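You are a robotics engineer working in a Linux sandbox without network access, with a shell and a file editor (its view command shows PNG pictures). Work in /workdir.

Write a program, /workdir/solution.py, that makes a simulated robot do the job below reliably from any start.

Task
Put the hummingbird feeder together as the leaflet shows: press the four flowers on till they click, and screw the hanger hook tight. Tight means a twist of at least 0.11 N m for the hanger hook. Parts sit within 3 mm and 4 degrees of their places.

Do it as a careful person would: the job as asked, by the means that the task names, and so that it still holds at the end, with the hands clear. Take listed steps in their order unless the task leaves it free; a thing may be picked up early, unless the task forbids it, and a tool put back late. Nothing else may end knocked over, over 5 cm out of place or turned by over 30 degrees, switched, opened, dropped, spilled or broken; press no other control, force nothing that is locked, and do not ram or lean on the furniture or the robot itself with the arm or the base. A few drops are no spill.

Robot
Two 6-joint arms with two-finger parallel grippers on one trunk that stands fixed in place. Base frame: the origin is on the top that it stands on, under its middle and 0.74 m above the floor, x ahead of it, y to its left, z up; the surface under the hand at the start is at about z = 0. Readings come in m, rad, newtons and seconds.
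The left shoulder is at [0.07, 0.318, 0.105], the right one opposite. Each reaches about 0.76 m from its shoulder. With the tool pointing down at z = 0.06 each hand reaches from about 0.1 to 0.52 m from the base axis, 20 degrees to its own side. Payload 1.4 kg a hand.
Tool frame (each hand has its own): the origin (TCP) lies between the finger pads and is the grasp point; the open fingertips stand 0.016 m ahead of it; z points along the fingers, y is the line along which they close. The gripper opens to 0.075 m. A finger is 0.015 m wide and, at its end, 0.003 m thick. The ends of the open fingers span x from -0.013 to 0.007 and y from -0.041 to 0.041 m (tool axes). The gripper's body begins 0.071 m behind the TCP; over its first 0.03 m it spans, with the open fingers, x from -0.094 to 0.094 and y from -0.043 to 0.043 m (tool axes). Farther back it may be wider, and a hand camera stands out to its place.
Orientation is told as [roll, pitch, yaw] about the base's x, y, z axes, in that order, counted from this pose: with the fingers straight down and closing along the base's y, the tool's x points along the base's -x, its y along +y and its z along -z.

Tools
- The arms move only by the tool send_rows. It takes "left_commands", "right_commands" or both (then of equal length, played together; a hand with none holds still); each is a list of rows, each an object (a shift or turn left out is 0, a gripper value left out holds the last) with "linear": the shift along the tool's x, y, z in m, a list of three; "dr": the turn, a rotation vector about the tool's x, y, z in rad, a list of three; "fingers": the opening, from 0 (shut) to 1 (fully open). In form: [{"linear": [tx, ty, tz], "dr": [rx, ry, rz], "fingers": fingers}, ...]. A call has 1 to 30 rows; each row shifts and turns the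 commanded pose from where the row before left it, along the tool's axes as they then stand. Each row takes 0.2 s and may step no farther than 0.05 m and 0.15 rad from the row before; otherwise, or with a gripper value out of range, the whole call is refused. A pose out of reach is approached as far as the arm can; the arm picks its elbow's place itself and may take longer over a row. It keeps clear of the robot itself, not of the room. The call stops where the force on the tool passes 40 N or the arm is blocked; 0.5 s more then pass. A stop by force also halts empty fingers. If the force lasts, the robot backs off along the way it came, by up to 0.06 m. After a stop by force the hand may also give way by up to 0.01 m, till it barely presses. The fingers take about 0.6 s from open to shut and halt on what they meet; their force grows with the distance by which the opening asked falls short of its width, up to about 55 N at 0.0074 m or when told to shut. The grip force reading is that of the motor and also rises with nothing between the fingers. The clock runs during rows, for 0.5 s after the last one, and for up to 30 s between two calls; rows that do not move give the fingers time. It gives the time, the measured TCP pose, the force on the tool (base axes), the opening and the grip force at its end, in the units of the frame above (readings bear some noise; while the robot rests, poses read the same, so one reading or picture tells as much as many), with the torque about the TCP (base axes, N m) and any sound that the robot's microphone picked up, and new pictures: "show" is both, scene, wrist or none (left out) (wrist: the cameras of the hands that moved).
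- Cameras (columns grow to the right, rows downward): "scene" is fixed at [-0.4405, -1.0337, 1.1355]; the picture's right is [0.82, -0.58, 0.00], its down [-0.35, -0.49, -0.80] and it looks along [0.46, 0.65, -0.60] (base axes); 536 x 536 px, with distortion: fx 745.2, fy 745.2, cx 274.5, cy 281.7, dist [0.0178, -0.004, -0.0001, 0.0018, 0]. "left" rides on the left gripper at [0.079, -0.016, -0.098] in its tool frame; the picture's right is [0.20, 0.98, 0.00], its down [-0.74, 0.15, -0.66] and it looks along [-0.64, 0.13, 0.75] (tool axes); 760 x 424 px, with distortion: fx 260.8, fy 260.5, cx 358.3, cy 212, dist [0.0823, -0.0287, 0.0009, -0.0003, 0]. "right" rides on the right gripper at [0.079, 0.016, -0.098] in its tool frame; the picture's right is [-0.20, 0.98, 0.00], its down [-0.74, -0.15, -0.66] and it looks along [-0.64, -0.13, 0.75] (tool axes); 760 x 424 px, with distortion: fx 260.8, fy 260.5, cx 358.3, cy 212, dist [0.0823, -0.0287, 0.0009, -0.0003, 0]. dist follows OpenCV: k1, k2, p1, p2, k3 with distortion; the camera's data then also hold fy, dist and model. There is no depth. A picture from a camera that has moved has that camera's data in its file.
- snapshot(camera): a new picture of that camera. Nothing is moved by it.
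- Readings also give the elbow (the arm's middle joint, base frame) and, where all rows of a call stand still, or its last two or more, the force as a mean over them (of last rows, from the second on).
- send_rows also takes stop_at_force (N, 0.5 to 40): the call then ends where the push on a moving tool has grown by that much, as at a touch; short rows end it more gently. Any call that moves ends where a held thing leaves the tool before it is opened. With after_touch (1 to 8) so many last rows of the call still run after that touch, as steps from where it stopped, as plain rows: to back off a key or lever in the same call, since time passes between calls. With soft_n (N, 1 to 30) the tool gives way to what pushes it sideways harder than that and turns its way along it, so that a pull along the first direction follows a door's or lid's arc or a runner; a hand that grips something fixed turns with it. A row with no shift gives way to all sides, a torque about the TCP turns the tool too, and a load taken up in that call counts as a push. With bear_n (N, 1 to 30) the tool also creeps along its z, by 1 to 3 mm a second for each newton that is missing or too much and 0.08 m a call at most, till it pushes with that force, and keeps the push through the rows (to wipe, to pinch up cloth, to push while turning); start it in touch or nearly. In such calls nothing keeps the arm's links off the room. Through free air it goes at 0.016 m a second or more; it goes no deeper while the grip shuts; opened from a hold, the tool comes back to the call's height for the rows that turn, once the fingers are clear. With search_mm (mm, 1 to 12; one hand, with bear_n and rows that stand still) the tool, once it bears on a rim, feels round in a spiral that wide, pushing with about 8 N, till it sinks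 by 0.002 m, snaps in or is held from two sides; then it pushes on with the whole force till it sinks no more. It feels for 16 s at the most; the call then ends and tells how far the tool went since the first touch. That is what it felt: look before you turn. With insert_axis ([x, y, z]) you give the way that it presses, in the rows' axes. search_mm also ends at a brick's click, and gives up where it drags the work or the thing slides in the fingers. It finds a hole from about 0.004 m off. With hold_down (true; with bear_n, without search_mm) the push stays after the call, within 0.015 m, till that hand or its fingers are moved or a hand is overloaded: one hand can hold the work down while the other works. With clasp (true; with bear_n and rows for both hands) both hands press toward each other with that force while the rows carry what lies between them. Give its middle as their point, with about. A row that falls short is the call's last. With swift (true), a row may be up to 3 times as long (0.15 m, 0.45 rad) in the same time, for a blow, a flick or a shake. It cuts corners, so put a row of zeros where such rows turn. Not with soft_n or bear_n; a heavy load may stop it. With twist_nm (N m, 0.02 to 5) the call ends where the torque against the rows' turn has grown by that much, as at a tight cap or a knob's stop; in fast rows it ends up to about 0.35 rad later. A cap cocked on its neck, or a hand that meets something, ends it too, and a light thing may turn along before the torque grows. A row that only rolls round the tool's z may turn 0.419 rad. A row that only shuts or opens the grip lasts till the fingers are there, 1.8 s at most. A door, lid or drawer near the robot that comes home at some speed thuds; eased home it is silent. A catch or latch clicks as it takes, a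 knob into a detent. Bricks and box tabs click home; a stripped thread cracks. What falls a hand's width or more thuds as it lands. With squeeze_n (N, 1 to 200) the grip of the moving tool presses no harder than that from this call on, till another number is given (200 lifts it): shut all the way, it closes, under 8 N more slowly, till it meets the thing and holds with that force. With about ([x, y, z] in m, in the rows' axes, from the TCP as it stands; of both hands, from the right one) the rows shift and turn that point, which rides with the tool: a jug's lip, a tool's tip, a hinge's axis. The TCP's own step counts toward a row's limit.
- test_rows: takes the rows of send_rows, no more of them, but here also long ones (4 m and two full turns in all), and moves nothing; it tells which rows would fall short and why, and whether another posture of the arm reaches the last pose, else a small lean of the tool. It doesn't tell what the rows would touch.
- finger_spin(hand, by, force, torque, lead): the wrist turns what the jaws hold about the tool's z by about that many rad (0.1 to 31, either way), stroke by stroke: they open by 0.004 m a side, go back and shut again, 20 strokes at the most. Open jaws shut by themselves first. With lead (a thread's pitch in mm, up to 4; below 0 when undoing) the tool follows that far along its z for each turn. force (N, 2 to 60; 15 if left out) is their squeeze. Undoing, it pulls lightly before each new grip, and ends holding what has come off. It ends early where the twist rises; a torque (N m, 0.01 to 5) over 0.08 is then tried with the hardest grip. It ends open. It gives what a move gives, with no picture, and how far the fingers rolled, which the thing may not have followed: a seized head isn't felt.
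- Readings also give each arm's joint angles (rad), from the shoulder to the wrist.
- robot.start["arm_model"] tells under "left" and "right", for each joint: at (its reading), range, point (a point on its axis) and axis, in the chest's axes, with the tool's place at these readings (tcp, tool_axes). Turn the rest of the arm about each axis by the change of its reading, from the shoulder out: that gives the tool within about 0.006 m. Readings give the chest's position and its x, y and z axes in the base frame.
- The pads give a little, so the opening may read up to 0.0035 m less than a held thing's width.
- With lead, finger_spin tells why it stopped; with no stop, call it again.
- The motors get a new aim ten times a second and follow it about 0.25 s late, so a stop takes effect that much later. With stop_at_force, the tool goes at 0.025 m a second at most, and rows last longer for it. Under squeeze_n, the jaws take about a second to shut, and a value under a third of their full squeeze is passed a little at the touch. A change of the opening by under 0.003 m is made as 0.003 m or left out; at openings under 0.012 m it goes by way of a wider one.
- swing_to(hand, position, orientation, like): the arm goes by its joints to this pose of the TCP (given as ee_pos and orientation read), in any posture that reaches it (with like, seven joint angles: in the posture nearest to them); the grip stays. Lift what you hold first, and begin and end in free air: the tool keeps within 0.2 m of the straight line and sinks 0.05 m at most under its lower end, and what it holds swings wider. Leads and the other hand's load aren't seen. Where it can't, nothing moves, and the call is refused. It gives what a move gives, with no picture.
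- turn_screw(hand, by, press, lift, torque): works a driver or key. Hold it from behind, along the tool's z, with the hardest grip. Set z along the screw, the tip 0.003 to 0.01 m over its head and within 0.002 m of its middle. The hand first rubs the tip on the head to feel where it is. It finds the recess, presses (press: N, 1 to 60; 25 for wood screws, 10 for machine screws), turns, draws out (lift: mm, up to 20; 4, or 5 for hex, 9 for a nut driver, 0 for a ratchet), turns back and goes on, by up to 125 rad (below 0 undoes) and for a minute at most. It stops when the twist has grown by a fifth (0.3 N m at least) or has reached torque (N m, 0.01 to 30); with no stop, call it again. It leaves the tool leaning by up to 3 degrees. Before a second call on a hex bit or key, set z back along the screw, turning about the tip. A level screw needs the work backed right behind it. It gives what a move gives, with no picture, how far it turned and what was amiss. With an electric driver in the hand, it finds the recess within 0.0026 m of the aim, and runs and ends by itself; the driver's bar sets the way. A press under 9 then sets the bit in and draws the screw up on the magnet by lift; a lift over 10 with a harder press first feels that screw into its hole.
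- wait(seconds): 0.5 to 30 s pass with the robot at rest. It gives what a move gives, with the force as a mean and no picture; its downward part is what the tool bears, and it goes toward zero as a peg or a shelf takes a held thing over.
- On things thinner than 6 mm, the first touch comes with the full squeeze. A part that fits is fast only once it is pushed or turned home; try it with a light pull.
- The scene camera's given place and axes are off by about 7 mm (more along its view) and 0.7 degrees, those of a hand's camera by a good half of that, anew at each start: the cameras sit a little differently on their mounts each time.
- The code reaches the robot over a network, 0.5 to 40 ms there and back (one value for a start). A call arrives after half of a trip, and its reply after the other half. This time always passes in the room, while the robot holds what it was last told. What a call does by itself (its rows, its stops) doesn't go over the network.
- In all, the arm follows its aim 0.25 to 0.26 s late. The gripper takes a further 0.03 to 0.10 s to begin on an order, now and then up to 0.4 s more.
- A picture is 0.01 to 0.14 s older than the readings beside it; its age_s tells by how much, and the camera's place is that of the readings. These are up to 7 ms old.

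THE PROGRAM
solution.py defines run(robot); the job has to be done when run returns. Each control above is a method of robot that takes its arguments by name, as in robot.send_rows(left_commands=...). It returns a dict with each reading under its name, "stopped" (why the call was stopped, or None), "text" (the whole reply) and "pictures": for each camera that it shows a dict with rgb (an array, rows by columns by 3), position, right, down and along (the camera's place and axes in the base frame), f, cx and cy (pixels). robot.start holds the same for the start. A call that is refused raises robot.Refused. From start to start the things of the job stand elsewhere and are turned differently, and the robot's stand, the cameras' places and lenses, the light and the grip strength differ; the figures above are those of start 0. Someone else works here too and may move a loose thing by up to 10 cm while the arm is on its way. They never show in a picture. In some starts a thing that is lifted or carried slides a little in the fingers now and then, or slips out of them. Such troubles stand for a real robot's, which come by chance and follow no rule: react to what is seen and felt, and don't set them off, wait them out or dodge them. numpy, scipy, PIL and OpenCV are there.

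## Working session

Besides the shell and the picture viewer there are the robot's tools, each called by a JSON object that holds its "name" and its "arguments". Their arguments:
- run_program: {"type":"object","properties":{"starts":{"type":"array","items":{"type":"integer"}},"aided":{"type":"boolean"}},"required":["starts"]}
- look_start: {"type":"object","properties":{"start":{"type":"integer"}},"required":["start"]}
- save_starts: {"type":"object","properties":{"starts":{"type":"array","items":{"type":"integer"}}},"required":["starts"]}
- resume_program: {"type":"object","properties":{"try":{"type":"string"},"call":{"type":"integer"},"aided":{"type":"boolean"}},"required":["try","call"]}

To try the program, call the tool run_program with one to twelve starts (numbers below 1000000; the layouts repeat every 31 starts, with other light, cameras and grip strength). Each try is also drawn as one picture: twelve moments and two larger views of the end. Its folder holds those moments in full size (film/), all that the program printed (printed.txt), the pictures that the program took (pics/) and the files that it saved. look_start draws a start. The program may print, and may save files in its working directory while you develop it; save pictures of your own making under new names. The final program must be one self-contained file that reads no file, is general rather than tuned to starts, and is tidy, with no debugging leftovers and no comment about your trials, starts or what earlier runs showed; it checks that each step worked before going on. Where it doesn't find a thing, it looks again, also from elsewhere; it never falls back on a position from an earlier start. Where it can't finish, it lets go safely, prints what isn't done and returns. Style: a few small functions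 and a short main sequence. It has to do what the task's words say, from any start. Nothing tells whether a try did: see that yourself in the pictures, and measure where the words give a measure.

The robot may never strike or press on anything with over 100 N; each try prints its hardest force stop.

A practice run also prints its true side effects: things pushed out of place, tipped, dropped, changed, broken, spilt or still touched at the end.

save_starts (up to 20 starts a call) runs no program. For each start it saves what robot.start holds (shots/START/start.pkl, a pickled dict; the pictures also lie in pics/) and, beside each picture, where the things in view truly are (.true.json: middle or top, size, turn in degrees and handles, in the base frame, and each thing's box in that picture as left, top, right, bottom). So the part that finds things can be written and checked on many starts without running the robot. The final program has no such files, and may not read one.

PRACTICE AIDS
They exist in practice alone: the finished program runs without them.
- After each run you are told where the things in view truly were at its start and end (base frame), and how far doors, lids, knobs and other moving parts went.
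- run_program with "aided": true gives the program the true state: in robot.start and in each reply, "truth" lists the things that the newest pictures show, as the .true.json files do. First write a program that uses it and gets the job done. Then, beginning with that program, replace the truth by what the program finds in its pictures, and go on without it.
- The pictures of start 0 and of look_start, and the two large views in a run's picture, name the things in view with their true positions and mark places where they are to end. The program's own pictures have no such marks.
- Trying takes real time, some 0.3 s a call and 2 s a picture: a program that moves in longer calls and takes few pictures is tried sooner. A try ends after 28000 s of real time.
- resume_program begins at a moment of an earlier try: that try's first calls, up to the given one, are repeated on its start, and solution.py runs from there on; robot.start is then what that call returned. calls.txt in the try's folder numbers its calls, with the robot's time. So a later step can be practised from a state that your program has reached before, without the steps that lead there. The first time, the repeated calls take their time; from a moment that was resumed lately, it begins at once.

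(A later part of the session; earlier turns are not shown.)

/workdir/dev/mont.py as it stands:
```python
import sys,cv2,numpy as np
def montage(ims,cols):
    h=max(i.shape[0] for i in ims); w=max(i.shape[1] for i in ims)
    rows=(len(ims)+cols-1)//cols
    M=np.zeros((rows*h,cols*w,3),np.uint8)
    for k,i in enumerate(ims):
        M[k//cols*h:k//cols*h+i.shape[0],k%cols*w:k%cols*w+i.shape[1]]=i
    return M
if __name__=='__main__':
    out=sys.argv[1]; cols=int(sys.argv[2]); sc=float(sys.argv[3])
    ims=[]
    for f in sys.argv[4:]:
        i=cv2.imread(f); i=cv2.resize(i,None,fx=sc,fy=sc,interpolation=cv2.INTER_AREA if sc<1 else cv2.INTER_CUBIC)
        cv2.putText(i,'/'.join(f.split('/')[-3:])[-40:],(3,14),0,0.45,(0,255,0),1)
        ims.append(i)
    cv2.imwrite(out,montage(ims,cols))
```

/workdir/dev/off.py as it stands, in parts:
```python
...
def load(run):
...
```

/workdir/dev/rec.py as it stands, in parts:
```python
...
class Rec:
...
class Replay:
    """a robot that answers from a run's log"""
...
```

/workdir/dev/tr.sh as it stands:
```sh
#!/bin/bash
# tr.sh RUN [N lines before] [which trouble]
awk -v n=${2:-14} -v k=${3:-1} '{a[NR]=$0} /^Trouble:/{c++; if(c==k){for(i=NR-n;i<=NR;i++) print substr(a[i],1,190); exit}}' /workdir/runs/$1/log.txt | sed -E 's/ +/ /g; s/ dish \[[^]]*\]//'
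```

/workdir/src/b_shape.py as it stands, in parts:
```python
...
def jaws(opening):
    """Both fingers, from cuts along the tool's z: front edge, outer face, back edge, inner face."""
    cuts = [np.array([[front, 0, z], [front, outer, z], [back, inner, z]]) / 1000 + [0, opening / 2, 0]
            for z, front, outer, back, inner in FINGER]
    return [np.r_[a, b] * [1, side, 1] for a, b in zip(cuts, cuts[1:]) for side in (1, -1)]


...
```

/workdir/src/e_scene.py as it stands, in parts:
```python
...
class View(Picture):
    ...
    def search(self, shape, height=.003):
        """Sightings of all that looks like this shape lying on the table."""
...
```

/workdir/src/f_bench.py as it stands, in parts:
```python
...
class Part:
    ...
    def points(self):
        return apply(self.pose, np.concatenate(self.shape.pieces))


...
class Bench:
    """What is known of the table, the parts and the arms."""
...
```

View /workdir/dev/lay.png

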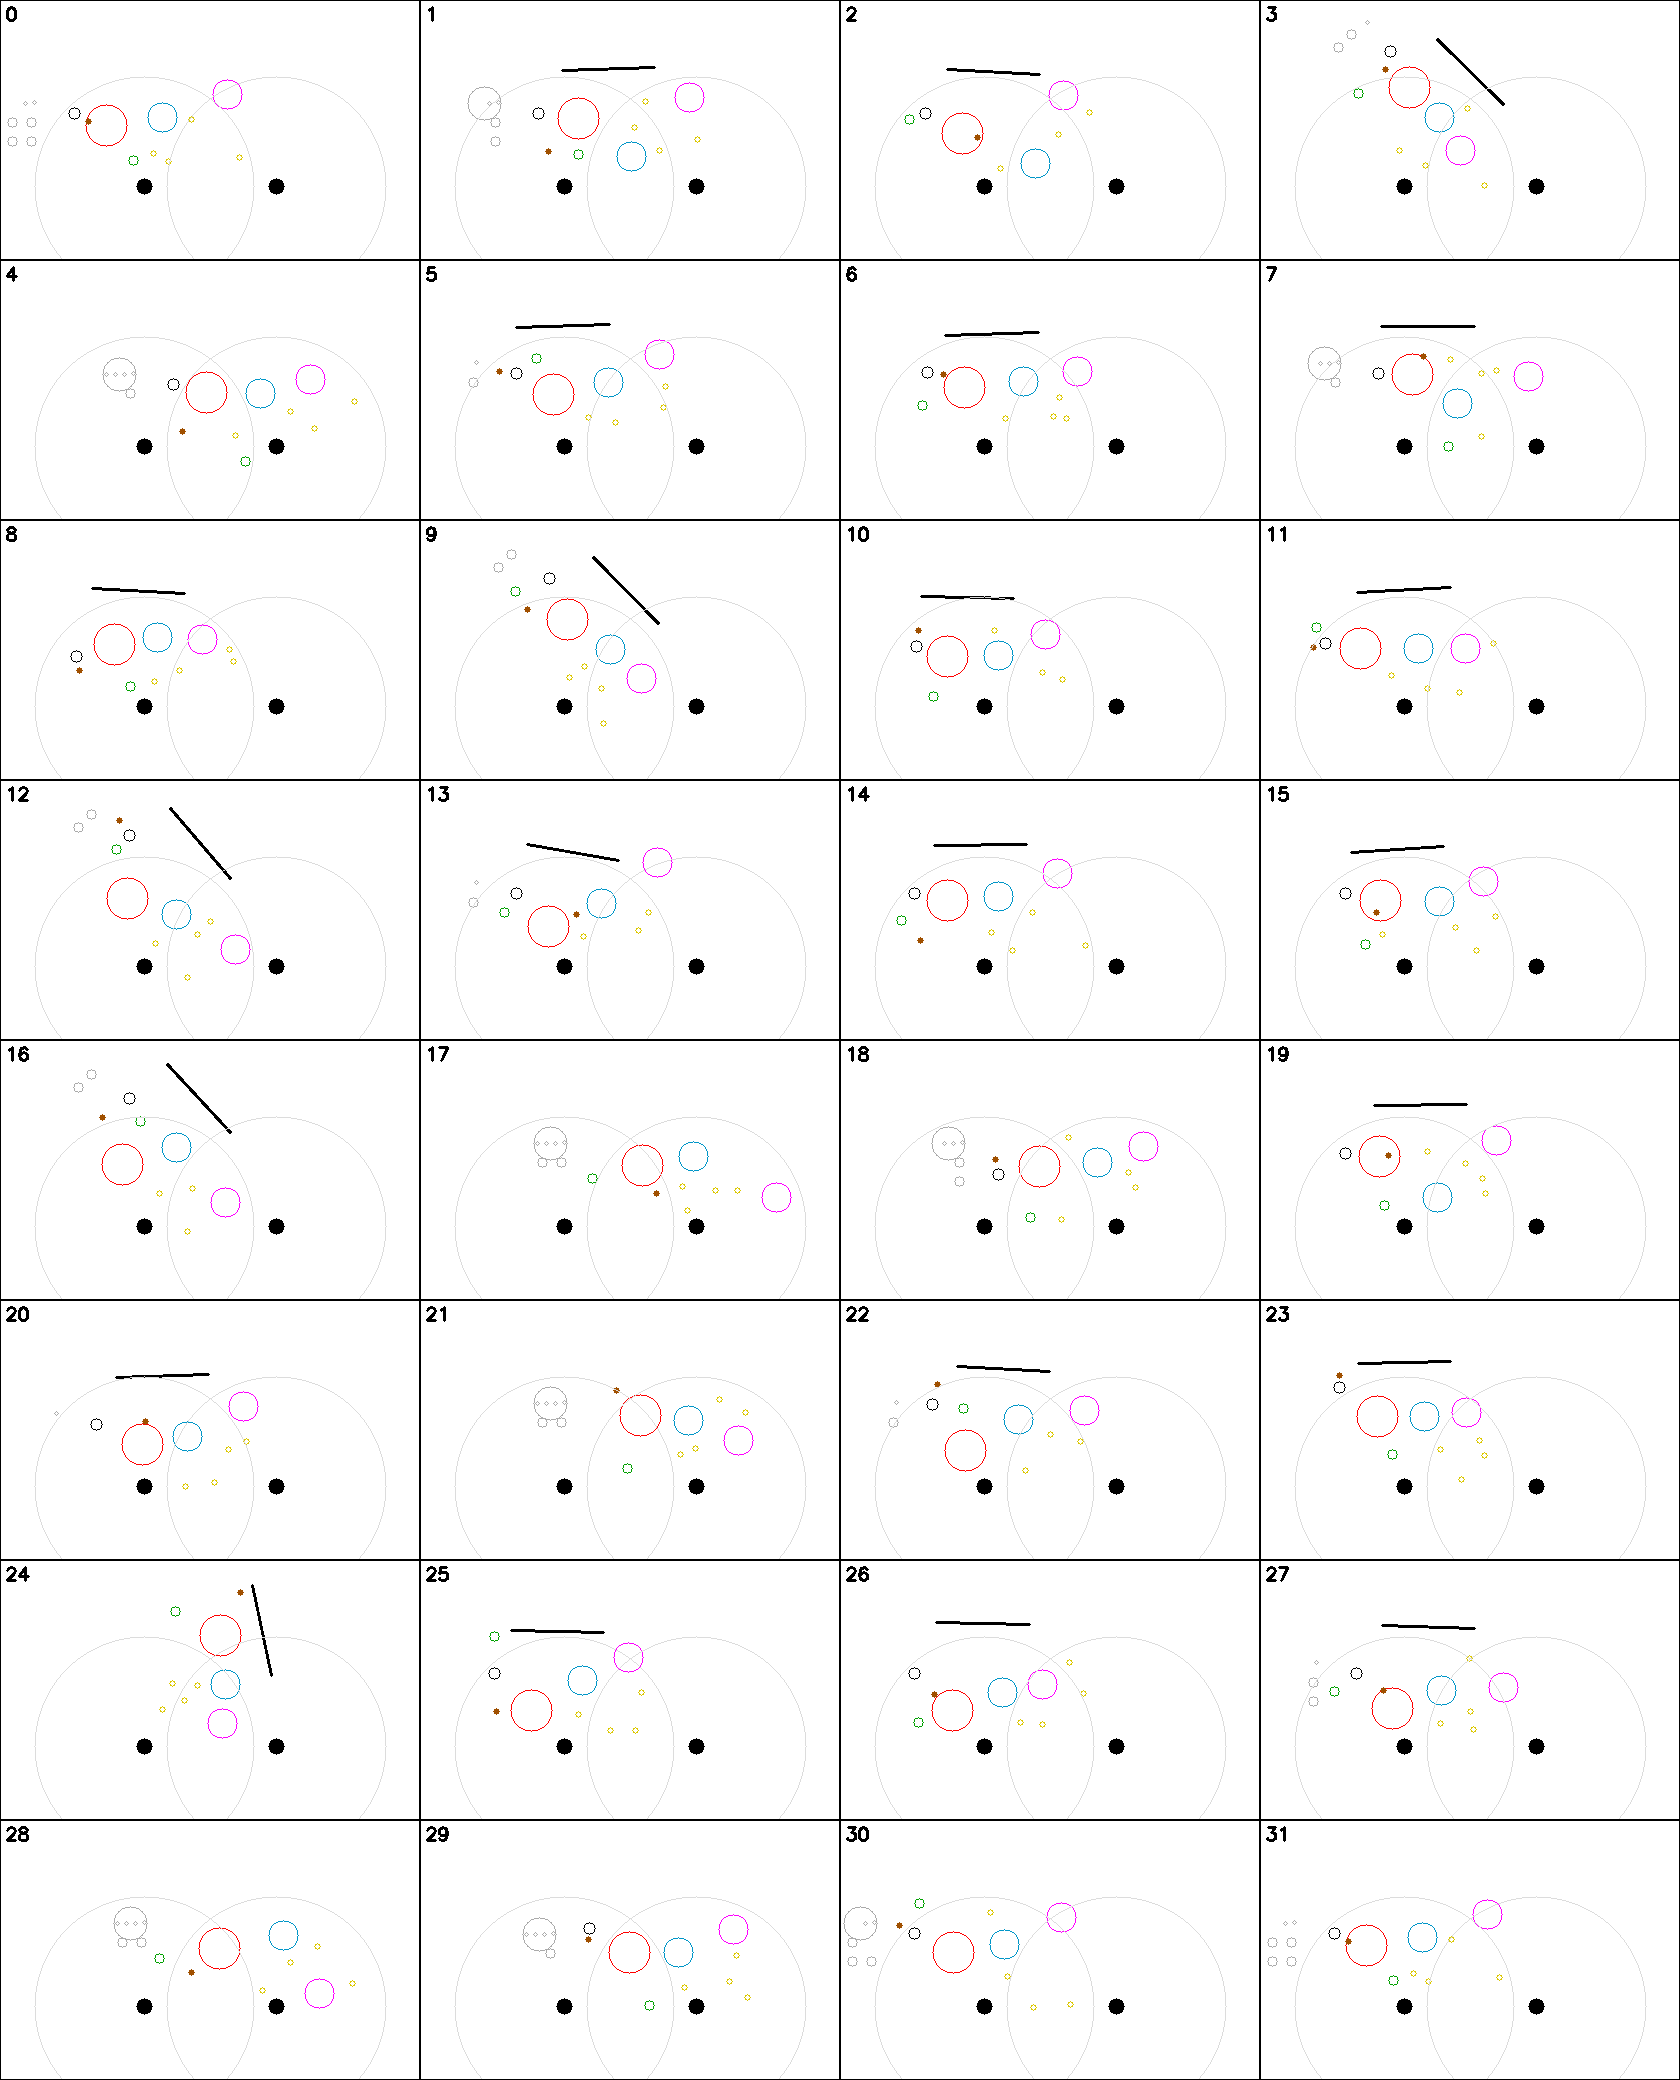

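View /workdir/start0/pics/000_scene.png

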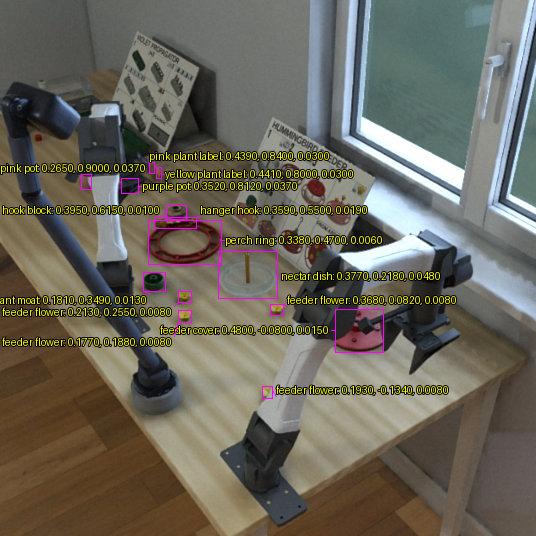

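```bash
cd /workdir && cat dev/cm.py dev/fo.py dev/at.py; ls runs/026_start7 | head -80 | tr '\n' ' '
```

```text
"""clutter maps of checkpoints with the true leaflet"""
from fo import *
from lay import things
import os
def show(B,s,extra=None):
    H=B.heights();im=cv2.applyColorMap(np.uint8(np.clip(H/.28,0,1)**.6*255),cv2.COLORMAP_JET);im[B.table&(H==0)]=(90,40,0)
    P=lambda p:tuple(int(x) for x in np.round((np.array(p)[:2]-GRID[0,0,:2])[::-1]/CELL))
    for t in things(s%31):
        if 'leaflet' in t['name']:
            a=rad(t['yaw']);u=heading(a)*t['size'][0]/2;c=np.array(t['centre']);cv2.line(im,P(c-u),P(c+u),(255,255,255),1);print(s,t['size'],t['tilt'],t['foot_top_z'],t['centre'])
        elif not any(k in t['name'] for k in('feeder','dish','ring','moat','hanger')): cv2.circle(im,P(t['centre']),int(t['size'][0]/2/CELL),(255,255,255),1)
    if extra is not None:
        for p in extra: cv2.circle(im,P(p),0,(255,0,255),-1)
    return np.ascontiguousarray(im[::-1,::-1][10:240,20:380])
if __name__=='__main__':
    os.chdir('/workdir');ims=[]
    for run in sys.argv[1:]:
        R=rec.Rec(rec.Replay(run));B,=rec.restore(R,run+'/ck_p0.pkl');s=int(run.split('start')[1]);ims.append(cv2.resize(show(B,s),None,fx=1.3,fy=1.3))
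    cv2.imwrite('/tmp/m.png',montage(ims,3))
"""offline fits"""
import sys,pickle,glob;sys.path.insert(0,'/workdir/dev')
import rec
C=rec.build();from core import *
from mont import montage
class FV(View):
    eye=None
    def __init__(s,e):
        Picture.__init__(s,rec.load_pic(e['file']));s.eye=e['eye'];s.arm=s.joints=s.lead=None
        s.hidden=np.unpackbits(e['hidden'])[:424*760].reshape(424,760).astype(np.float32)
def fits(*runs): return [e for r in runs for f in sorted(glob.glob(f'/workdir/runs/{r}/fits.pkl')) for e in pickle.load(open(f,'rb'))]
def draw(c,tag='',W=620,H=420):
    R=c.dev_rows;uv=R[:,6:8];b=np.array([*np.maximum(uv.min(0)-12,0),*(uv.max(0)+12)]).astype(int)
    im=c.data['rgb'][b[1]:b[3],b[0]:b[2],::-1];k=min(W/im.shape[1],H/im.shape[0]);im=cv2.resize(im,None,fx=k,fy=k,interpolation=cv2.INTER_CUBIC)
    for q,o in zip(uv,R[:,5]): cv2.circle(im,tuple(np.round((q-b[:2])*k+(k-1)/2).astype(int)),1,(0,255,0) if abs(o)<1 else (255,0,0),-1)
    cv2.putText(im,tag,(3,14),0,.5,(255,255,255));return im
"""python dev/at.py RUN CALL...: pickles the program's Bench and innermost locals just before call CALL+1"""
import sys,os,io,contextlib;sys.path.insert(0,'/workdir/dev');import rec,pickle,numpy as np
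run=os.path.abspath(sys.argv[1]);calls=[int(c) for c in sys.argv[2:]];os.makedirs('/tmp/rp',exist_ok=True);os.chdir('/tmp/rp')
rec.SRC=open(run+'/core.txt').read();G={};exec(open(run+'/solution.py').read(),G);import core as C
L=[];old=C.View.locate
def loc(s,shape,guess,doubt,turns=None):
    r=old(s,shape,guess,doubt,turns);by=sys._getframe(1).f_code.co_name
    if by!='search': L.append(dict(n=rec.CUR.n,file=s.data['file'],by=by,name=shape.name,layers=shape.layers if shape.name=='feeder' else 0,holes=shape.holes,sign=shape.sign,eye=s.eye,guess=guess,doubt=doubt,turns=turns,hidden=np.packbits(s.hidden>0),q=r.quality,frame=r.frame,opening=s.opening,truth=rec.CUR.truth,mount=s.arm.mount))
    return r
C.View.locate=loc
oldread=C.Arm.read
def read(s,reply):
    oldread(s,reply)
    if rec.CUR.n in calls:
        f=sys._getframe(1);loc={}
        while f:
            for k,v in f.f_locals.items():
                if isinstance(v,(C.Bench,C.Arm,C.Part,C.Plan,np.ndarray,float)): loc.setdefault(k,v)
            f=f.f_back
        rec.P(open(f'{run}/ck_{rec.CUR.n}.pkl','wb')).dump((rec.CUR.n,loc));print('saved',rec.CUR.n,list(loc),file=sys.stderr)
C.Arm.read=read
try:
    with contextlib.redirect_stdout(io.StringIO()): G['run'](rec.Replay(run))
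except Exception as e: print(repr(e))
pickle.dump(L,open(run+'/fits.pkl','wb'))
calls.txt ck_p0.pkl ck_p0_141.pkl ck_p0_218.pkl ck_p0_455.pkl ck_trouble_151.pkl ck_trouble_374.pkl ck_trouble_501.pkl ck_trouble_75.pkl core.txt film film.png fit001_spot80.jpg fit002_spot79.jpg fit003_spot92.jpg fit004_held85.jpg fit005_spot0.jpg fit006_held86.jpg fit007_spot68.jpg fit008_held81.jpg fit009_spot70.jpg fit010_held81.jpg fit011_spot70.jpg fit012_held88.jpg fit013_spot70.jpg fit014_held88.jpg fit015_spot76.jpg fit016_held83.jpg fit017_spot69.jpg fit018_held80.jpg fit019_spot77.jpg fit020_held82.jpg fit021_spot69.jpg fit022_held81.jpg fit023_spot73.jpg fit024_held86.jpg fit025_spot72.jpg fit026_held89.jpg fit027_spot73.jpg fit028_held87.jpg fit029_spot71.jpg fit030_held89.jpg fit031_spot70.jpg fit032_held83.jpg fit033_spot96.jpg fit034_held85.jpg fit035_spot70.jpg fit036_held81.jpg fit037_spot72.jpg fit038_held87.jpg fit039_spot76.jpg fit040_held81.jpg fit041_spot73.jpg fit042_held78.jpg fit043_spot74.jpg fit044_held80.jpg fit045_spot75.jpg fit046_held85.jpg fit047_spot87.jpg fit048_held89.jpg fit049_spot90.jpg fit050_held85.jpg fit051_spot13.jpg fit052_held86.jpg fit053_spot7.jpg fit054_held86.jpg fit055_spot3.jpg fit056_held83.jpg log.pkl log.txt pics printed.txt solution.py 
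```

```bash
cd /workdir && cat > /tmp/g.py <<'E'
import sys;sys.path.insert(0,'/workdir/dev')
from fo import *
R=rec.Rec(rec.Replay('/workdir/runs/026_start4'));B=Bench(R)
for a in B.arms:
    print(a.hand,a.zero,'\n',a.points.round(3),'\n',a.axes.round(2),'\n',a.end.round(3),a.limits)
print(R.start['text'][:1500])
E
python /tmp/g.py; grep -h "meet\|Trouble" runs/026_start{2,4,9,10}/log.txt | cut -c1-250
```

```text
left [0.01222 0.43563 1.33046 1.37445 1.54706 0.02094] 
 [[0.06  0.3   0.064]
 [0.08  0.3   0.105]
 [0.191 0.298 0.344]
 [0.443 0.295 0.356]
 [0.483 0.295 0.282]
 [0.444 0.295 0.246]] 
 [[ 0.    0.   -1.  ]
 [ 0.01  1.    0.  ]
 [ 0.01  1.    0.  ]
 [ 0.01  1.    0.  ]
 [ 1.   -0.01  0.  ]
 [-0.    0.02  1.  ]] 
 [[-1.    -0.009  0.001  0.4  ]
 [-0.009  1.    -0.024  0.291]
 [-0.001 -0.024 -1.     0.115]
 [ 0.     0.     0.     1.   ]] [[-2.58309  3.01942]
 [-1.53589  2.05949]
 [ 0.03491  3.05433]
 [-1.53589  1.53589]
 [ 0.03491  3.10669]
 [-2.05949  2.05949]]
right [0.00977 0.44628 1.28509 1.40935 1.55369 0.01868] 
 [[ 0.06  -0.3    0.064]
 [ 0.08  -0.3    0.105]
 [ 0.194 -0.299  0.343]
 [ 0.445 -0.296  0.363]
 [ 0.485 -0.296  0.289]
 [ 0.445 -0.296  0.254]] 
 [[ 0.    0.    1.  ]
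 [-0.01  1.    0.  ]
 [-0.01  1.    0.  ]
 [-0.01  1.    0.  ]
 [-1.   -0.01 -0.  ]
 [ 0.    0.02 -1.  ]] 
 [[-1.     0.009  0.001  0.402]
 [ 0.009  1.     0.017 -0.293]
 [-0.     0.017 -1.     0.123]
 [ 0.     0.     0.     1.   ]] [[-2.58309  3.01942]
 [-1.53589  2.05949]
 [ 0.03491  3.05433]
 [-1.53589  1.53589]
 [ 0.03491  3.10669]
 [-2.05949  2.05949]]
t: 0.0
left_ee_pos: [0.3996, 0.2909, 0.1152]
left_orientation: [-0.024, 0.0, 0.009]
left_contact_force: [-0.2, -0.5, -0.4]
left_moment: [-0.01, -0.03, 0.0]
left_grip_width: 0.0749
left_grasp_force: 0.0
left_joint angles: [0.012, 0.436, 0.0, 1.33, 1.374, 1.546, 0.021]
left_elbow: [0.191, 0.2979, 0.3439]
right_ee_pos: [0.4015, -0.293, 0.1229]
right_orientation: [0.018, 0.0, -0.009]
right_contact_force: [0.2, 0.6, -0.7]
right_moment: [0.0, 0.0, -0.03]
right_grip_width: 0.0749
right_grasp_force: 0.0
right_joint angles: [0.01, 0.447, 0.0, 1.285, 1.41, 1.553, 0.019]
right_elbow: [0.1939, -0.2991, 0.3432]
chest position: [-0.0, 0.0001, 0.1051]
chest axes: [[1.0, 0.0, 0.0], [0.0, 1.0, 0.0], [0.0, 0.0, 1.0]]
Trouble: the fingers met something by the hanger hook.
["left hand out of reach, approached as far as the arm can: row 4 (row 4: the arm would meet the robot's body; short by 0.006 m and 0.0 rad)"]
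Trouble: the left arm was stopped: out of reach.
Trouble: the feeder flower does not go on.
["left hand out of reach, approached as far as the arm can: row 4 (row 4: the arm would meet the robot's body; short by 0.005 m and 0.0 rad)"]
Trouble: the left arm was stopped: out of reach.
["right hand out of reach, approached as far as the arm can: row 14 (row 14: the arm would meet the robot's body; short by 0.025 m and 0.052 rad)"]
Trouble: the right arm was stopped: out of reach.
["right hand out of reach, approached as far as the arm can: row 2 (row 2: the arm would meet the robot's body; short by 0.019 m and 0.105 rad)"]
Trouble: the right arm was stopped: out of reach.
["right hand out of reach, approached as far as the arm can: row 2 (row 2: the arm would meet the robot's body; short by 0.019 m and 0.105 rad)"]
Trouble: the right arm was stopped: out of reach.
["right hand out of reach, approached as far as the arm can: row 1 (row 1: the arm would meet the robot's body; short by 0.004 m and 0.017 rad)"]
Trouble: the right arm was stopped: out of reach.
Trouble: there is no way to take the feeder flower.
["left hand out of reach, approached as far as the arm can: row 16 (row 16: the arm would meet the robot's body; short by 0.008 m and 0.052 rad)"]
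Trouble: the left arm was stopped: out of reach.
["left hand out of reach, approached as far as the arm can: row 18 (row 18: the arm would meet the robot's body; short by 0.019 m and 0.122 rad)"]
Trouble: the left arm was stopped: out of reach.
["left hand out of reach, approached as far as the arm can: row 18 (row 18: the arm would meet the robot's body; short by 0.023 m and 0.122 rad)"]
Trouble: the left arm was stopped: out of reach.
["left hand out of reach, approached as far as the arm can: row 22 (row 22: the arm would meet the robot's body; short by 0.009 m and 0.105 rad)"]
Trouble: the left arm was stopped: out of reach.
["left hand out of reach, approached as far as the arm can: row 19 (row 19: the arm would meet the robot's body; short by 0.009 m and 0.105 rad)"]
Trouble: the left arm was stopped: out of reach.
["left hand out of reach, approached as far as the arm can: row 19 (row 19: the arm would meet the robot's body; short by 0.006 m and 0.07 rad)"]
Trouble: the left arm was stopped: out of reach.
Trouble: the feeder flower does not go on.
Trouble: the left arm cannot reach that far.
Trouble: the left arm cannot reach that far.
Trouble: the left arm cannot reach that far.
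```

```bash
cd /workdir && ls /tmp/*.py; ls runs/027_start4 runs/028_start4; cat runs/028_start4/solution.py | head -50
```

```text
/tmp/core_10845.py
/tmp/core_10946.py
/tmp/core_11349.py
/tmp/core_13751.py
/tmp/core_15405.py
/tmp/core_16157.py
/tmp/core_18121.py
/tmp/core_18176.py
/tmp/core_18795.py
/tmp/core_20305.py
/tmp/core_20566.py
/tmp/core_21335.py
/tmp/core_21818.py
/tmp/core_22153.py
/tmp/core_22242.py
/tmp/core_22611.py
/tmp/core_24311.py
/tmp/core_24578.py
/tmp/core_24748.py
/tmp/core_24897.py
/tmp/core_26653.py
/tmp/core_27666.py
/tmp/core_27917.py
/tmp/core_28922.py
/tmp/core_30280.py
/tmp/core_33482.py
/tmp/core_33760.py
/tmp/core_3412.py
/tmp/core_34431.py
/tmp/core_36424.py
/tmp/core_37606.py
/tmp/core_37966.py
/tmp/core_3833.py
/tmp/core_39402.py
/tmp/core_40867.py
/tmp/core_42793.py
/tmp/core_45418.py
/tmp/core_46143.py
/tmp/core_4625.py
/tmp/core_4696.py
/tmp/core_47598.py
/tmp/core_48493.py
/tmp/core_49365.py
/tmp/core_50630.py
/tmp/core_51049.py
/tmp/core_51091.py
/tmp/core_51868.py
/tmp/core_52170.py
/tmp/core_52265.py
/tmp/core_52606.py
/tmp/core_52691.py
/tmp/core_5295.py
/tmp/core_56063.py
/tmp/core_575.py
/tmp/core_57526.py
/tmp/core_5872.py
/tmp/core_59753.py
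/tmp/core_63681.py
/tmp/core_63833.py
/tmp/core_6412.py
/tmp/core_6509.py
/tmp/core_65209.py
/tmp/core_69911.py
/tmp/core_70179.py
/tmp/core_70395.py
/tmp/core_70749.py
/tmp/core_71071.py
/tmp/core_71103.py
/tmp/core_7183.py
/tmp/core_72073.py
/tmp/core_72195.py
/tmp/core_72285.py
/tmp/core_72535.py
/tmp/core_7424.py
/tmp/core_74527.py
/tmp/core_7515.py
/tmp/core_75303.py
/tmp/core_76922.py
/tmp/core_77067.py
/tmp/core_77441.py
/tmp/core_78382.py
/tmp/core_79597.py
/tmp/core_80087.py
/tmp/core_81042.py
/tmp/core_81556.py
/tmp/core_82957.py
/tmp/core_83283.py
/tmp/core_87820.py
/tmp/core_88612.py
/tmp/core_88818.py
/tmp/core_89119.py
/tmp/core_89770.py
/tmp/core_89958.py
/tmp/core_92329.py
/tmp/core_92743.py
/tmp/core_94011.py
/tmp/core_94297.py
/tmp/core_94863.py
/tmp/core_94890.py
/tmp/core_95430.py
/tmp/core_9647.py
/tmp/core_96792.py
/tmp/core_96893.py
/tmp/core_9861.py
/tmp/core_src.py
/tmp/e.py
/tmp/g.py
/tmp/p1.py
/tmp/p2.py
/tmp/p3.py
/tmp/p4.py
/tmp/p5.py
/tmp/p6.py
/tmp/p7.py
/tmp/p8.py
/tmp/t.py
/tmp/t1.py
/tmp/t2.py
/tmp/t3.py
runs/027_start4:
calls.txt
core.txt
film
film.png
log.pkl
log.txt
pics
printed.txt
probe.pkl
solution.py

runs/028_start4:
calls.txt
core.txt
film
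film.png
log.pkl
log.txt
pics
printed.txt
probe.pkl
solution.py
import sys; sys.path.insert(0,'/workdir/dev')
import rec,pickle
C=rec.build();from core import *
rec.LIMIT[0]=2500
def job(R):
    B=Bench(R);rng=np.random.default_rng(1);out=[]
    for arm in B.arms:
        arm.relax();arm.follow([np.r_[arm.joints[0], REST[1:]]]);arm.follow([REST])
    for a in B.arms:
      a.follow([np.r_[.7,-.1,1.9,1.2,1.57,0]])
      for op,cnt in ((.075,800),(.03,500)) if a.side>0 else ((.075,400),):
        a.grip(op)
        for n in range(cnt):
          mast=n%2==0;c=np.zeros(3) if mast else a.base
          while 1:
            ang=a.side*(rng.uniform(-.9,1.7) if mast else rng.uniform(-1.9,.9));z=rng.choice([.02,.02,rng.uniform(.02,.25)]);r0=.2 if mast else .22
            p=c+r0*heading(ang)
            if mast and norm(p-a.base)<.17: continue
            T=pinch(p,bearing(p-a.base)+rng.uniform(-2,2),rad(rng.uniform(-40,45)),z-.016);way=-heading(ang+rng.normal()*.15)
            J=a.invert(a.chain,np.array([pose(.008*k*way)@T for k in range(24)]),a.reach(T)+np.zeros((24,6)))
            good=a.margin(J)>.02;m=np.r_[good,False].argmin()
            if m>12: break
          J=J[:m]
          try: t=R.test_rows(**{a.hand+'_commands':a.rows([a.aim,*J])})['text']
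          except R.Refused as e: t='REF '+str(e)
          out.append((a.hand,op,J,t))
      a.follow([REST])
    pickle.dump(out,open('probe.pkl','wb'))
def run(robot):
    rec.main(robot,job)
```

```bash
cd /workdir && cat > /tmp/g.py <<'E'
import sys;sys.path.insert(0,'/workdir/dev')
from fo import *
import re
R=rec.Rec(rec.Replay('/workdir/runs/026_start4'));B=Bench(R);A={a.hand:a for a in B.arms}
D=[]
for run in('028',):
  for h,op,J,t in pickle.load(open(f'/workdir/runs/{run}_start4/probe.pkl','rb')):
    m=re.search(r"row (\d+): the arm would meet",t)
    D.append((h,op,J,int(m[1])-1 if m else None,t))
print(D[0][4][:400]);print(len(D),sum(d[3] is not None for d in D))
def links(self, joints):
    angles = (joints - self.zero)[..., None, None]
    frames = np.eye(4) + np.sin(angles) * self.twists + (1 - np.cos(angles)) * (self.twists @ self.twists)
    for k in range(1, 6):
        frames[..., k, :, :] = frames[..., k - 1, :, :] @ frames[..., k, :, :]
    axes, points = ((frames[..., :3, :3] @ x[..., None])[..., 0] for x in (self.axes, self.points))
    return frames[..., 5, :, :] @ self.end, axes, points + frames[..., :3, 3]
def hand2(opening):
    blocks = [box(np.linspace(-94, 7, 6), np.linspace(-75, 75, 7), (-71, -95)), box((-94,-60,-25),np.linspace(-70,70,5),(-120,)),
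              box((50, 75, 100), (-36, 0, 36), (-95, -122)), box((-85, -44, 0), (-40, 0, 40), (-150, -185))]
    return np.concatenate(jaws(opening) + blocks)
def seg(P,a,b):
    d=b-a;s=np.clip(((P-a)*d).sum(-1)/(d*d).sum(-1),0,1);return norm(P-a-s[...,None]*d,axis=-1)
def clear(a,J,op,H):
    T,_,P=links(a,J);C=H(op)@T[:,:3,:3].swapaxes(1,2)+T[:,None,:3,3];v=np.array
    bars=[(v([.05,0,0]),v([-.18,0,.6]),.018),(v([0,0,0]),v([0,0,.025]),.055),(a.base+[0,-.08,.03],a.base+[0,.08,.03],.048),(P[:,1:2],P[:,2:3],.044)]
    return np.array([seg(C,p,q).min(1)-r for p,q,r in bars]).T
for H in(hand,hand2):
  hit=[];ok=[]
  for h,op,J,k,t in D:
    c=clear(A[h],J,op,H)
    if k is not None:
        hit.append(c[k]);
        if k>0: ok.append(c[:k].min(0))
    elif 'short' not in t: ok.append(c.min(0))
  hit=np.array(hit)*1e3;ok=np.array(ok)*1e3
  for i in range(4):
    s=hit.argmin(1)==i;o=ok.argmin(1)==i;print(i,s.sum(),'hit',np.percentile(hit[s,i],[10,50,90,97,100]).round(),'ok',np.percentile(ok[o,i],[0,3,10,50]).round())
E
python /tmp/g.py
```

```text
every row is in reach
1700 1608
0 617 hit [-14.  -9.  -2.   2.  87.] ok [-18. -16. -15.  -6.]
1 269 hit [-28. -10.   0.  22.  84.] ok [-42. -30. -18.  -5.]
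2 226 hit [-33. -11.   1.   8.  40.] ok [-41. -35. -26.  -6.]
3 496 hit [-33. -15.  -5.   0.  26.] ok [-43. -40. -29.  -9.]
0 632 hit [-14.  -9.  -2.   2.  94.] ok [-18. -16. -14.  -5.]
1 258 hit [-25. -10.   0.  23.  84.] ok [-34. -26. -17.  -3.]
2 216 hit [-28. -11.   1.  12.  40.] ok [-43. -28. -19.  -5.]
3 502 hit [-33. -14.  -3.   2.  30.] ok [-43. -36. -28.  -7.]
```

```bash
cd /workdir && for r in 2 7 11 3; do echo "--- $r"; grep -n "Trouble" runs/026_start$r/log.txt | cut -c1-90; done; for a in "2 7 1" "7 7 1" "11 7 1" "11 7 2" "3 7 1"; do echo; dev/tr.sh 026_start$a; done
```

```text
--- 2
11:Trouble: the fingers met something by the hanger hook.
116:Trouble: the left arm was stopped: out of reach.
301:Trouble: the feeder flower does not go on.
317:Trouble: the left arm was stopped: out of reach.
--- 7
11:Trouble: the fingers met something by the hanger hook.
23:Trouble: the fingers met something by the hanger hook.
127:Trouble: the perch ring does not go on.
163:Trouble: the nectar dish is not where it was.
--- 11
125:Trouble: the fingers met something by the feeder flower.
257:Trouble: the feeder is not where it was.
--- 3
139:Trouble: the fingers missed the feeder flower.

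== checkpoint p0 call 66 t 104 cpu 18 real 201
 take hanger hook left cost 0.85 pitch -10 [-0.46 -0.05 2.35 0.89 1.39 1.34]
 vantage [0. 0. 0.] -0.95
 spot hanger hook 0.87 0.87 [-1.3 0.3 -2.7]
 [74 132s] down 28 e[ 0.9 -0.4 1.3] 0.4d f[1 0 3] w24.1 
 [75 134s] down 14 e[ 1.3 -0.3 1. ] 0.4d f[0 0 4] w24.1 
 [76 135s] down 0 e[-0.2 -1.4 6.6] 0.4d f[-1 0 10] w23.8 
Trouble: the fingers met something by the hanger hook.

== checkpoint p0 call 65 t 102 cpu 18 real 188
 take hanger hook left cost 3.59 pitch 10 [ 0.22 0.61 1.44 0.93 1.45 -0.44]
 vantage [0. 0. 0.] -0.93
 spot hanger hook 0.8 0.8 [2.8 4.2 3.8]
 [73 128s] down 28 e[ 0.1 -0.1 -0.7] 0.1d f[0 0 3] w24.4 
 [74 130s] down 14 e[-0. 0. 1.3] 0.3d f[0 0 3] w24.4 
 [75 131s] down 0 e[-0.5 0.6 7.6] 0.2d f[-3 1 5] w24.4 
Trouble: the fingers met something by the hanger hook.

 awkward 0.0
 take feeder flower left cost 0.61 pitch 10 [ 0.97 0.96 0.78 1.17 1.54 -0.05]
 vantage [0.04 0. 0. ] -0.88
 spot feeder flower 0.99 0.99 [-1.5 0.7 -1.7]
 [236 343s] down 27 e[-1.5 2.2 -0.7] 0.6d f[ 10 -12 3] w50.0 
 [237 344s] down 14 e[-0.9 0.4 -0.8] 0.4d f[ 9 -12 2] w50.0 
 [238 346s] down 0 e[ 1.8 -1.4 7.2] 0.6d f[ 6 -7 1] w50.0 
Trouble: the fingers met something by the feeder flower.

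 spot feeder 0.0 0.61 [2.2 0.4 1.9]
 [480 721s] done e[0. 0. 0.] 0.0d f[-1 -1 -4] w75.0 | true z 94 tilt 0 off [0 0] t0
== checkpoint p8 call 480 t 721 cpu 52 real 1079
 vantage [0.08 0. 0. ] -0.72
 spot feeder 0.01 0.4 [-1.5 1.9 0.1]
 spot feeder 0.0 0.45 [-2.2 0.4 -0.4]
 spot feeder 0.22 0.45 [-0.4 0.4 -0.9]
Trouble: the feeder is not where it was.

 take feeder flower left cost 0.27 pitch 10 [1.18 0.04 2.17 0.68 1.61 0.11]
 vantage [0. 0. 0.] -0.98
 spot feeder flower 0.98 0.98 [ 0.5 1.5 -0.9]
 [274 414s] down 27 e[-1.8 -2. 1.3] 0.1d f[0 0 3] w50.0 
 [275 416s] down 13 e[-2. -0.7 0.5] 0.2d f[-1 0 2] w50.0 
 [276 417s] down 0 e[-1.8 1.1 -0.6] 0.2d f[-2 -1 3] w50.0 
 [277 418s] shut e[-1.9 1. -1.8] 0.1d f[ 0 -1 4] w0.0 | true z 0 tilt 0
Trouble: the fingers missed the feeder flower.
```

```bash
cd /workdir && for s in 1 8 17 3 11; do echo "--- $s"; awk '/take hanger hook/{n=NR} {a[NR]=$0} /checkpoint p8|^Trouble/{if(n>0 && NR-n>8 && !d){for(i=n;i<=NR && i<n+46;i++) if (a[i]!~/held|vantage/) print substr(a[i],1,150); d=1}}' runs/026_start$s/log.txt | sed -E 's/ +/ /g; s/ dish \[[^]]*\]//' | head -$([ $s = 1 -o $s = 8 ] && echo 38 || echo 17); done
```

```text
--- 1
 take hanger hook left cost 0.68 pitch 20 [0.41 0.1 1.8 1.03 1.89 1.04]
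 spot hanger hook 0.84 0.84 [ 3. 1.7 -2.4]
 [358 542s] down 28 e[ 0.1 -0.2 1.2] 0.4d f[ 1 -2 3] w44.9 
 [359 544s] down 14 e[-0.4 0.1 -1.5] 0.5d f[ 0 -2 3] w44.9 
 [360 545s] down 0 e[1.4 0.7 2. ] 0.1d f[ 1 -3 3] w44.9 
 [361 546s] shut e[0.7 1.1 0.6] 0.2d f[ 3 -3 5] w3.4 | true z 0 tilt 0
 spot feeder 0.59 0.6 [ 0. -0.2 0.6]
 spot feeder 0.0 0.63 [ 0.4 -0.5 -1. ]
 spot feeder 0.0 0.74 [-0.4 0.5 1.3]
 [375 564s] down 6 e[ 2.3 1.8 -1.3] 0.2d f[2 2 2] w3.4 | true z 98 tilt 1 off [2 0] t0
 [376 565s] down -4 e[0.3 2.2 3.5] 0.5d f[ 5 -2 6] w3.4 | true z 94 tilt 0 off [ 0 -1] t0
 spot feeder 0.41 0.8 [1.2 1.7 0.4]
 offset [ 1. 0.3 93.8]
 spot feeder 0.0 0.72 [ 0.6 -3.1 0.5]
 offset [ 1.8 -0.9 94.7]
 [382 572s] turned e[ 1. -1.7 2. ] 0.7d f[-4 2 -6] w3.4 | true z 94 tilt 0 off [0 0] t0
 spot feeder 0.0 0.58 [-1.7 5.1 7.8]
 [388 582s] down 3 e[-4.2 5.1 -0.5] 1.7d f[ 3 -5 4] w3.4 | true z 94 tilt 1 off [-1 1] t1
 [389 583s] down -4 e[-4.1 5.5 5.7] 0.9d f[ 2 -3 8] w3.4 | true z 94 tilt 1 off [-1 1] t1
 spot feeder 0.0 0.59 [-3.4 4.3 0.7]
 offset [ 8.4 -0.6 95.9]
 spot feeder 0.0 0.62 [0.3 0.3 9. ]
 [397 592s] down 2 e[-5. 4.9 -2.9] 2.4d f[ 1 -6 4] w3.4 | true z 94 tilt 0 off [0 0] t0
 [398 593s] down -4 e[-5.9 6.2 3.5] 1.5d f[ 1 -5 7] w3.4 | true z 94 tilt 1 off [-1 1] t1
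 spot feeder 0.0 0.61 [-1.8 1.1 -2.2]
 offset [ 3.6 -0.6 96.3]
 spot feeder 0.0 0.15 [ 0.3 -1.5 6.3]
 [405 600s] down 5 e[-6. 7.8 -1. ] 2.4d f[ 3 -4 4] w3.4 | true z 95 tilt 2 off [-2 2] t2
 [406 602s] down -4 e[-2.9 3.7 5.5] 0.8d f[-1 0 10] w3.4 | true z 94 tilt 0 off [0 0] t0
 spot feeder 0.0 0.63 [ 0.6 1.7 -1.2]
 offset [ 2.5 -0.5 95.5]
 spot feeder 0.0 0.74 [-1.1 -2.8 1.1]
--- 8
 take hanger hook left cost 0.64 pitch 20 [ 1.21 -0.14 2.04 0.91 1.75 0.57]
 spot hanger hook 0.87 0.87 [ 4.2 0.4 -1.4]
 [348 508s] down 27 e[-0.7 -0.8 0.7] 0.5d f[-1 -1 4] w45.1 
 [349 510s] down 13 e[1. 1.1 0.9] 0.5d f[0 0 4] w45.1 
 [350 511s] down 0 e[2.1 0.3 0.8] 0.3d f[2 1 4] w45.1 
 [351 512s] shut e[ 2.1 -0.1 0.4] 0.5d f[2 2 6] w3.5 | true z 0 tilt 0
 spot feeder 0.69 0.69 [ 0.2 -0.1 -0.3]
 spot feeder 0.0 0.84 [0.6 1.3 0.7]
 [362 527s] down 11 e[-0.6 -0.2 -0.7] 0.3d f[ 6 -2 5] w3.5 | true z 103 tilt 4 off [-2 -1] t0
 [363 528s] down 3 e[ 0.3 -0.7 -0.1] 0.1d f[ 7 -2 4] w3.5 | true z 96 tilt 4 off [-1 -1] t0
 [364 529s] down -4 e[-2.1 -0.9 5.6] 0.9d f[ 5 -2 8] w3.5 | true z 95 tilt 5 off [-2 -1] t0
 spot feeder 0.23 0.83 [-0.9 -0.5 -0.5]
 offset [-0.5 -0.4 96.8]
 spot feeder 0.0 0.82 [0.8 0.3 0.1]
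 offset [-1.3 1.2 97.1]
 [370 536s] turned e[-0.5 -1. 2. ] 0.6d f[-8 -1 -6] w3.5 | true z 95 tilt 5 off [-3 0] t0
 spot feeder 0.15 0.84 [0.7 0. 0.8]
 [376 546s] down 6 e[-0.8 0.9 -1. ] 0.4d f[6 0 2] w3.5 | true z 98 tilt 0 off [3 0] t0
 [377 547s] down -4 e[-2.5 0.7 6.6] 0.7d f[6 0 6] w3.5 | true z 96 tilt 1 off [2 0] t0
 spot feeder 0.41 0.83 [-1.7 -0.1 -0.2]
 offset [ 1. -0.5 97.3]
 spot feeder 0.0 0.8 [ 0.9 0.3 -0.1]
 offset [-1.1 -0.8 97.5]
 [383 554s] turned e[ 1.3 -1.1 2. ] 0.5d f[-7 0 -6] w3.5 | true z 96 tilt 1 off [ 2 -2] t0
 placed hanger hook 0.16 [ 0.3 -0.8 1.4] tilt [-0.4 -1. ]
Trouble: the hanger hook does not sit right.
--- 17
 take hanger hook right cost 0.61 pitch 10 [ 0.77 0.13 1.77 1.02 1.48 -0.43]
 spot hanger hook 0.89 0.89 [ 0.9 2. -3.3]
 [379 559s] down 28 e[1.1 1.9 1.7] 0.6d f[5 6 3] w45.0 
 [380 560s] down 14 e[1. 1. 2.] 0.6d f[4 6 2] w45.0 
 [381 562s] down 0 e[-0.9 -1.7 -0. ] 0.3d f[3 4 3] w45.0 
 [382 563s] shut e[-0.8 -1.6 -0.2] 0.3d f[1 2 0] w3.3 | true z 0 tilt 0
 spot feeder 0.75 0.75 [ 1.6 -1.7 0.9]
 spot feeder 0.61 0.8 [-0.6 0.9 1.7]
 [392 577s] down 5 e[ 0.6 -0.2 0.5] 0.5d f[8 0 4] w3.3 | true z 102 tilt 0 off [-1 -1] t0
 [393 578s] down -4 e[-0.5 -0.2 2. ] 0.3d f[8 1 4] w3.3 | true z 94 tilt 0 off [0 0] t0
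 spot feeder 0.67 0.77 [-1.4 0.4 0.1]
 offset [ 0.4 -1. 92.3]
 spot feeder 0.86 0.86 [-3.3 -1.7 0.4]
 offset [ 0.6 -1.2 92.2]
 [399 585s] turned e[-2.6 -0.2 1.9] 0.8d f[ 1 0 -4] w3.3 | true z 94 tilt 0 off [0 1] t0
 placed hanger hook 0.8 [ 0.8 0.6 -0.5] tilt [-0.5 0.5]
 spot feeder 0.0 0.87 [0.8 0.1 1.6]
--- 3
 take hanger hook left cost 0.62 pitch 20 [-0.14 -0.12 2.03 0.85 1.76 0.48]
 spot hanger hook 0.96 0.96 [ 0.3 2.5 -1.4]
 [480 735s] down 26 e[ 0.4 -0.8 1.6] 0.3d f[5 1 3] w45.1 
 [481 736s] down 13 e[ 0.1 -1. 1.2] 0.2d f[0 0 3] w45.1 
 [482 738s] down 0 e[ 0.1 -0.6 -0.2] 0.1d f[ 0 -2 3] w45.1 
 [483 739s] shut e[ 0.1 -0.5 -0.5] 0.2d f[-2 -2 5] w3.2 | true z 0 tilt 0
 spot feeder 0.61 0.66 [ 0.6 0.9 -0.6]
 spot feeder 0.0 0.87 [-0.2 -0.8 1.9]
 [494 754s] down 4 e[-0.6 1. -2.1] 0.5d f[-1 0 0] w3.2 | true z 99 tilt 1 off [-1 0] t0
 [495 755s] down -4 e[0.2 0.1 1.9] 0.3d f[ 6 -4 5] w3.2 | true z 94 tilt 0 off [0 0] t0
 spot feeder 0.0 0.85 [-0.6 0.2 -0.1]
 offset [ 1.1 0.1 92.9]
 spot feeder 0.13 0.88 [ 0.6 -3.7 -0.4]
 offset [ 1. 0.5 92.7]
 [501 762s] turned e[ 0.6 -2.7 0.9] 0.4d f[-6 2 -6] w3.2 | true z 94 tilt 0 off [0 0] t0
 placed hanger hook 0.75 [ 2.1 -0.3 0.1] tilt [ 0.4 -0. ]
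 spot feeder 0.0 0.91 [ 0.9 -0.3 1.9]
--- 11
 take hanger hook left cost 0.59 pitch 10 [-0.76 0.11 1.79 1.04 1.47 -0.51]
 spot hanger hook 0.87 0.87 [ 2.6 -2.1 -0.9]
 [435 664s] down 27 e[0.4 1.1 0.9] 0.4d f[5 6 3] w44.7 
 [436 666s] down 14 e[ 0.3 -0.3 0.6] 0.3d f[3 5 3] w44.7 
 [437 667s] down 0 e[ 0.2 -0.4 -0.3] 0.2d f[0 0 3] w44.7 
 [438 668s] shut e[-1. 0.4 -0.9] 0.3d f[1 0 5] w3.2 | true z 0 tilt 0
 spot feeder 0.42 0.71 [ 2.1 -0.7 1.6]
 spot feeder 0.49 0.75 [-1.4 0.2 1.4]
 [449 684s] down 6 e[ 0.3 0.9 -0.8] 0.3d f[6 0 4] w3.2 | true z 100 tilt 2 off [-3 1] t0
 [450 685s] down -4 e[-2.9 1.2 3.6] 0.3d f[3 0 7] w3.2 | true z 95 tilt 3 off [-6 1] t0
 spot feeder 0.59 0.76 [-0. 0.5 -0.9]
 offset [ 1.7 3.2 95.3]
 spot feeder 0.41 0.75 [ 0.8 -0.1 0.5]
 [457 692s] down 6 e[-1.1 0. -1.8] 0.6d f[0 0 2] w3.2 | true z 98 tilt 0 off [1 0] t0
 [458 693s] down -4 e[-3.5 0.8 4.4] 0.1d f[ 6 -2 9] w3.2 | true z 95 tilt 1 off [-2 0] t1
 spot feeder 0.55 0.74 [-1. -0.2 0.5]
 offset [ 0.3 1.2 94.7]
```

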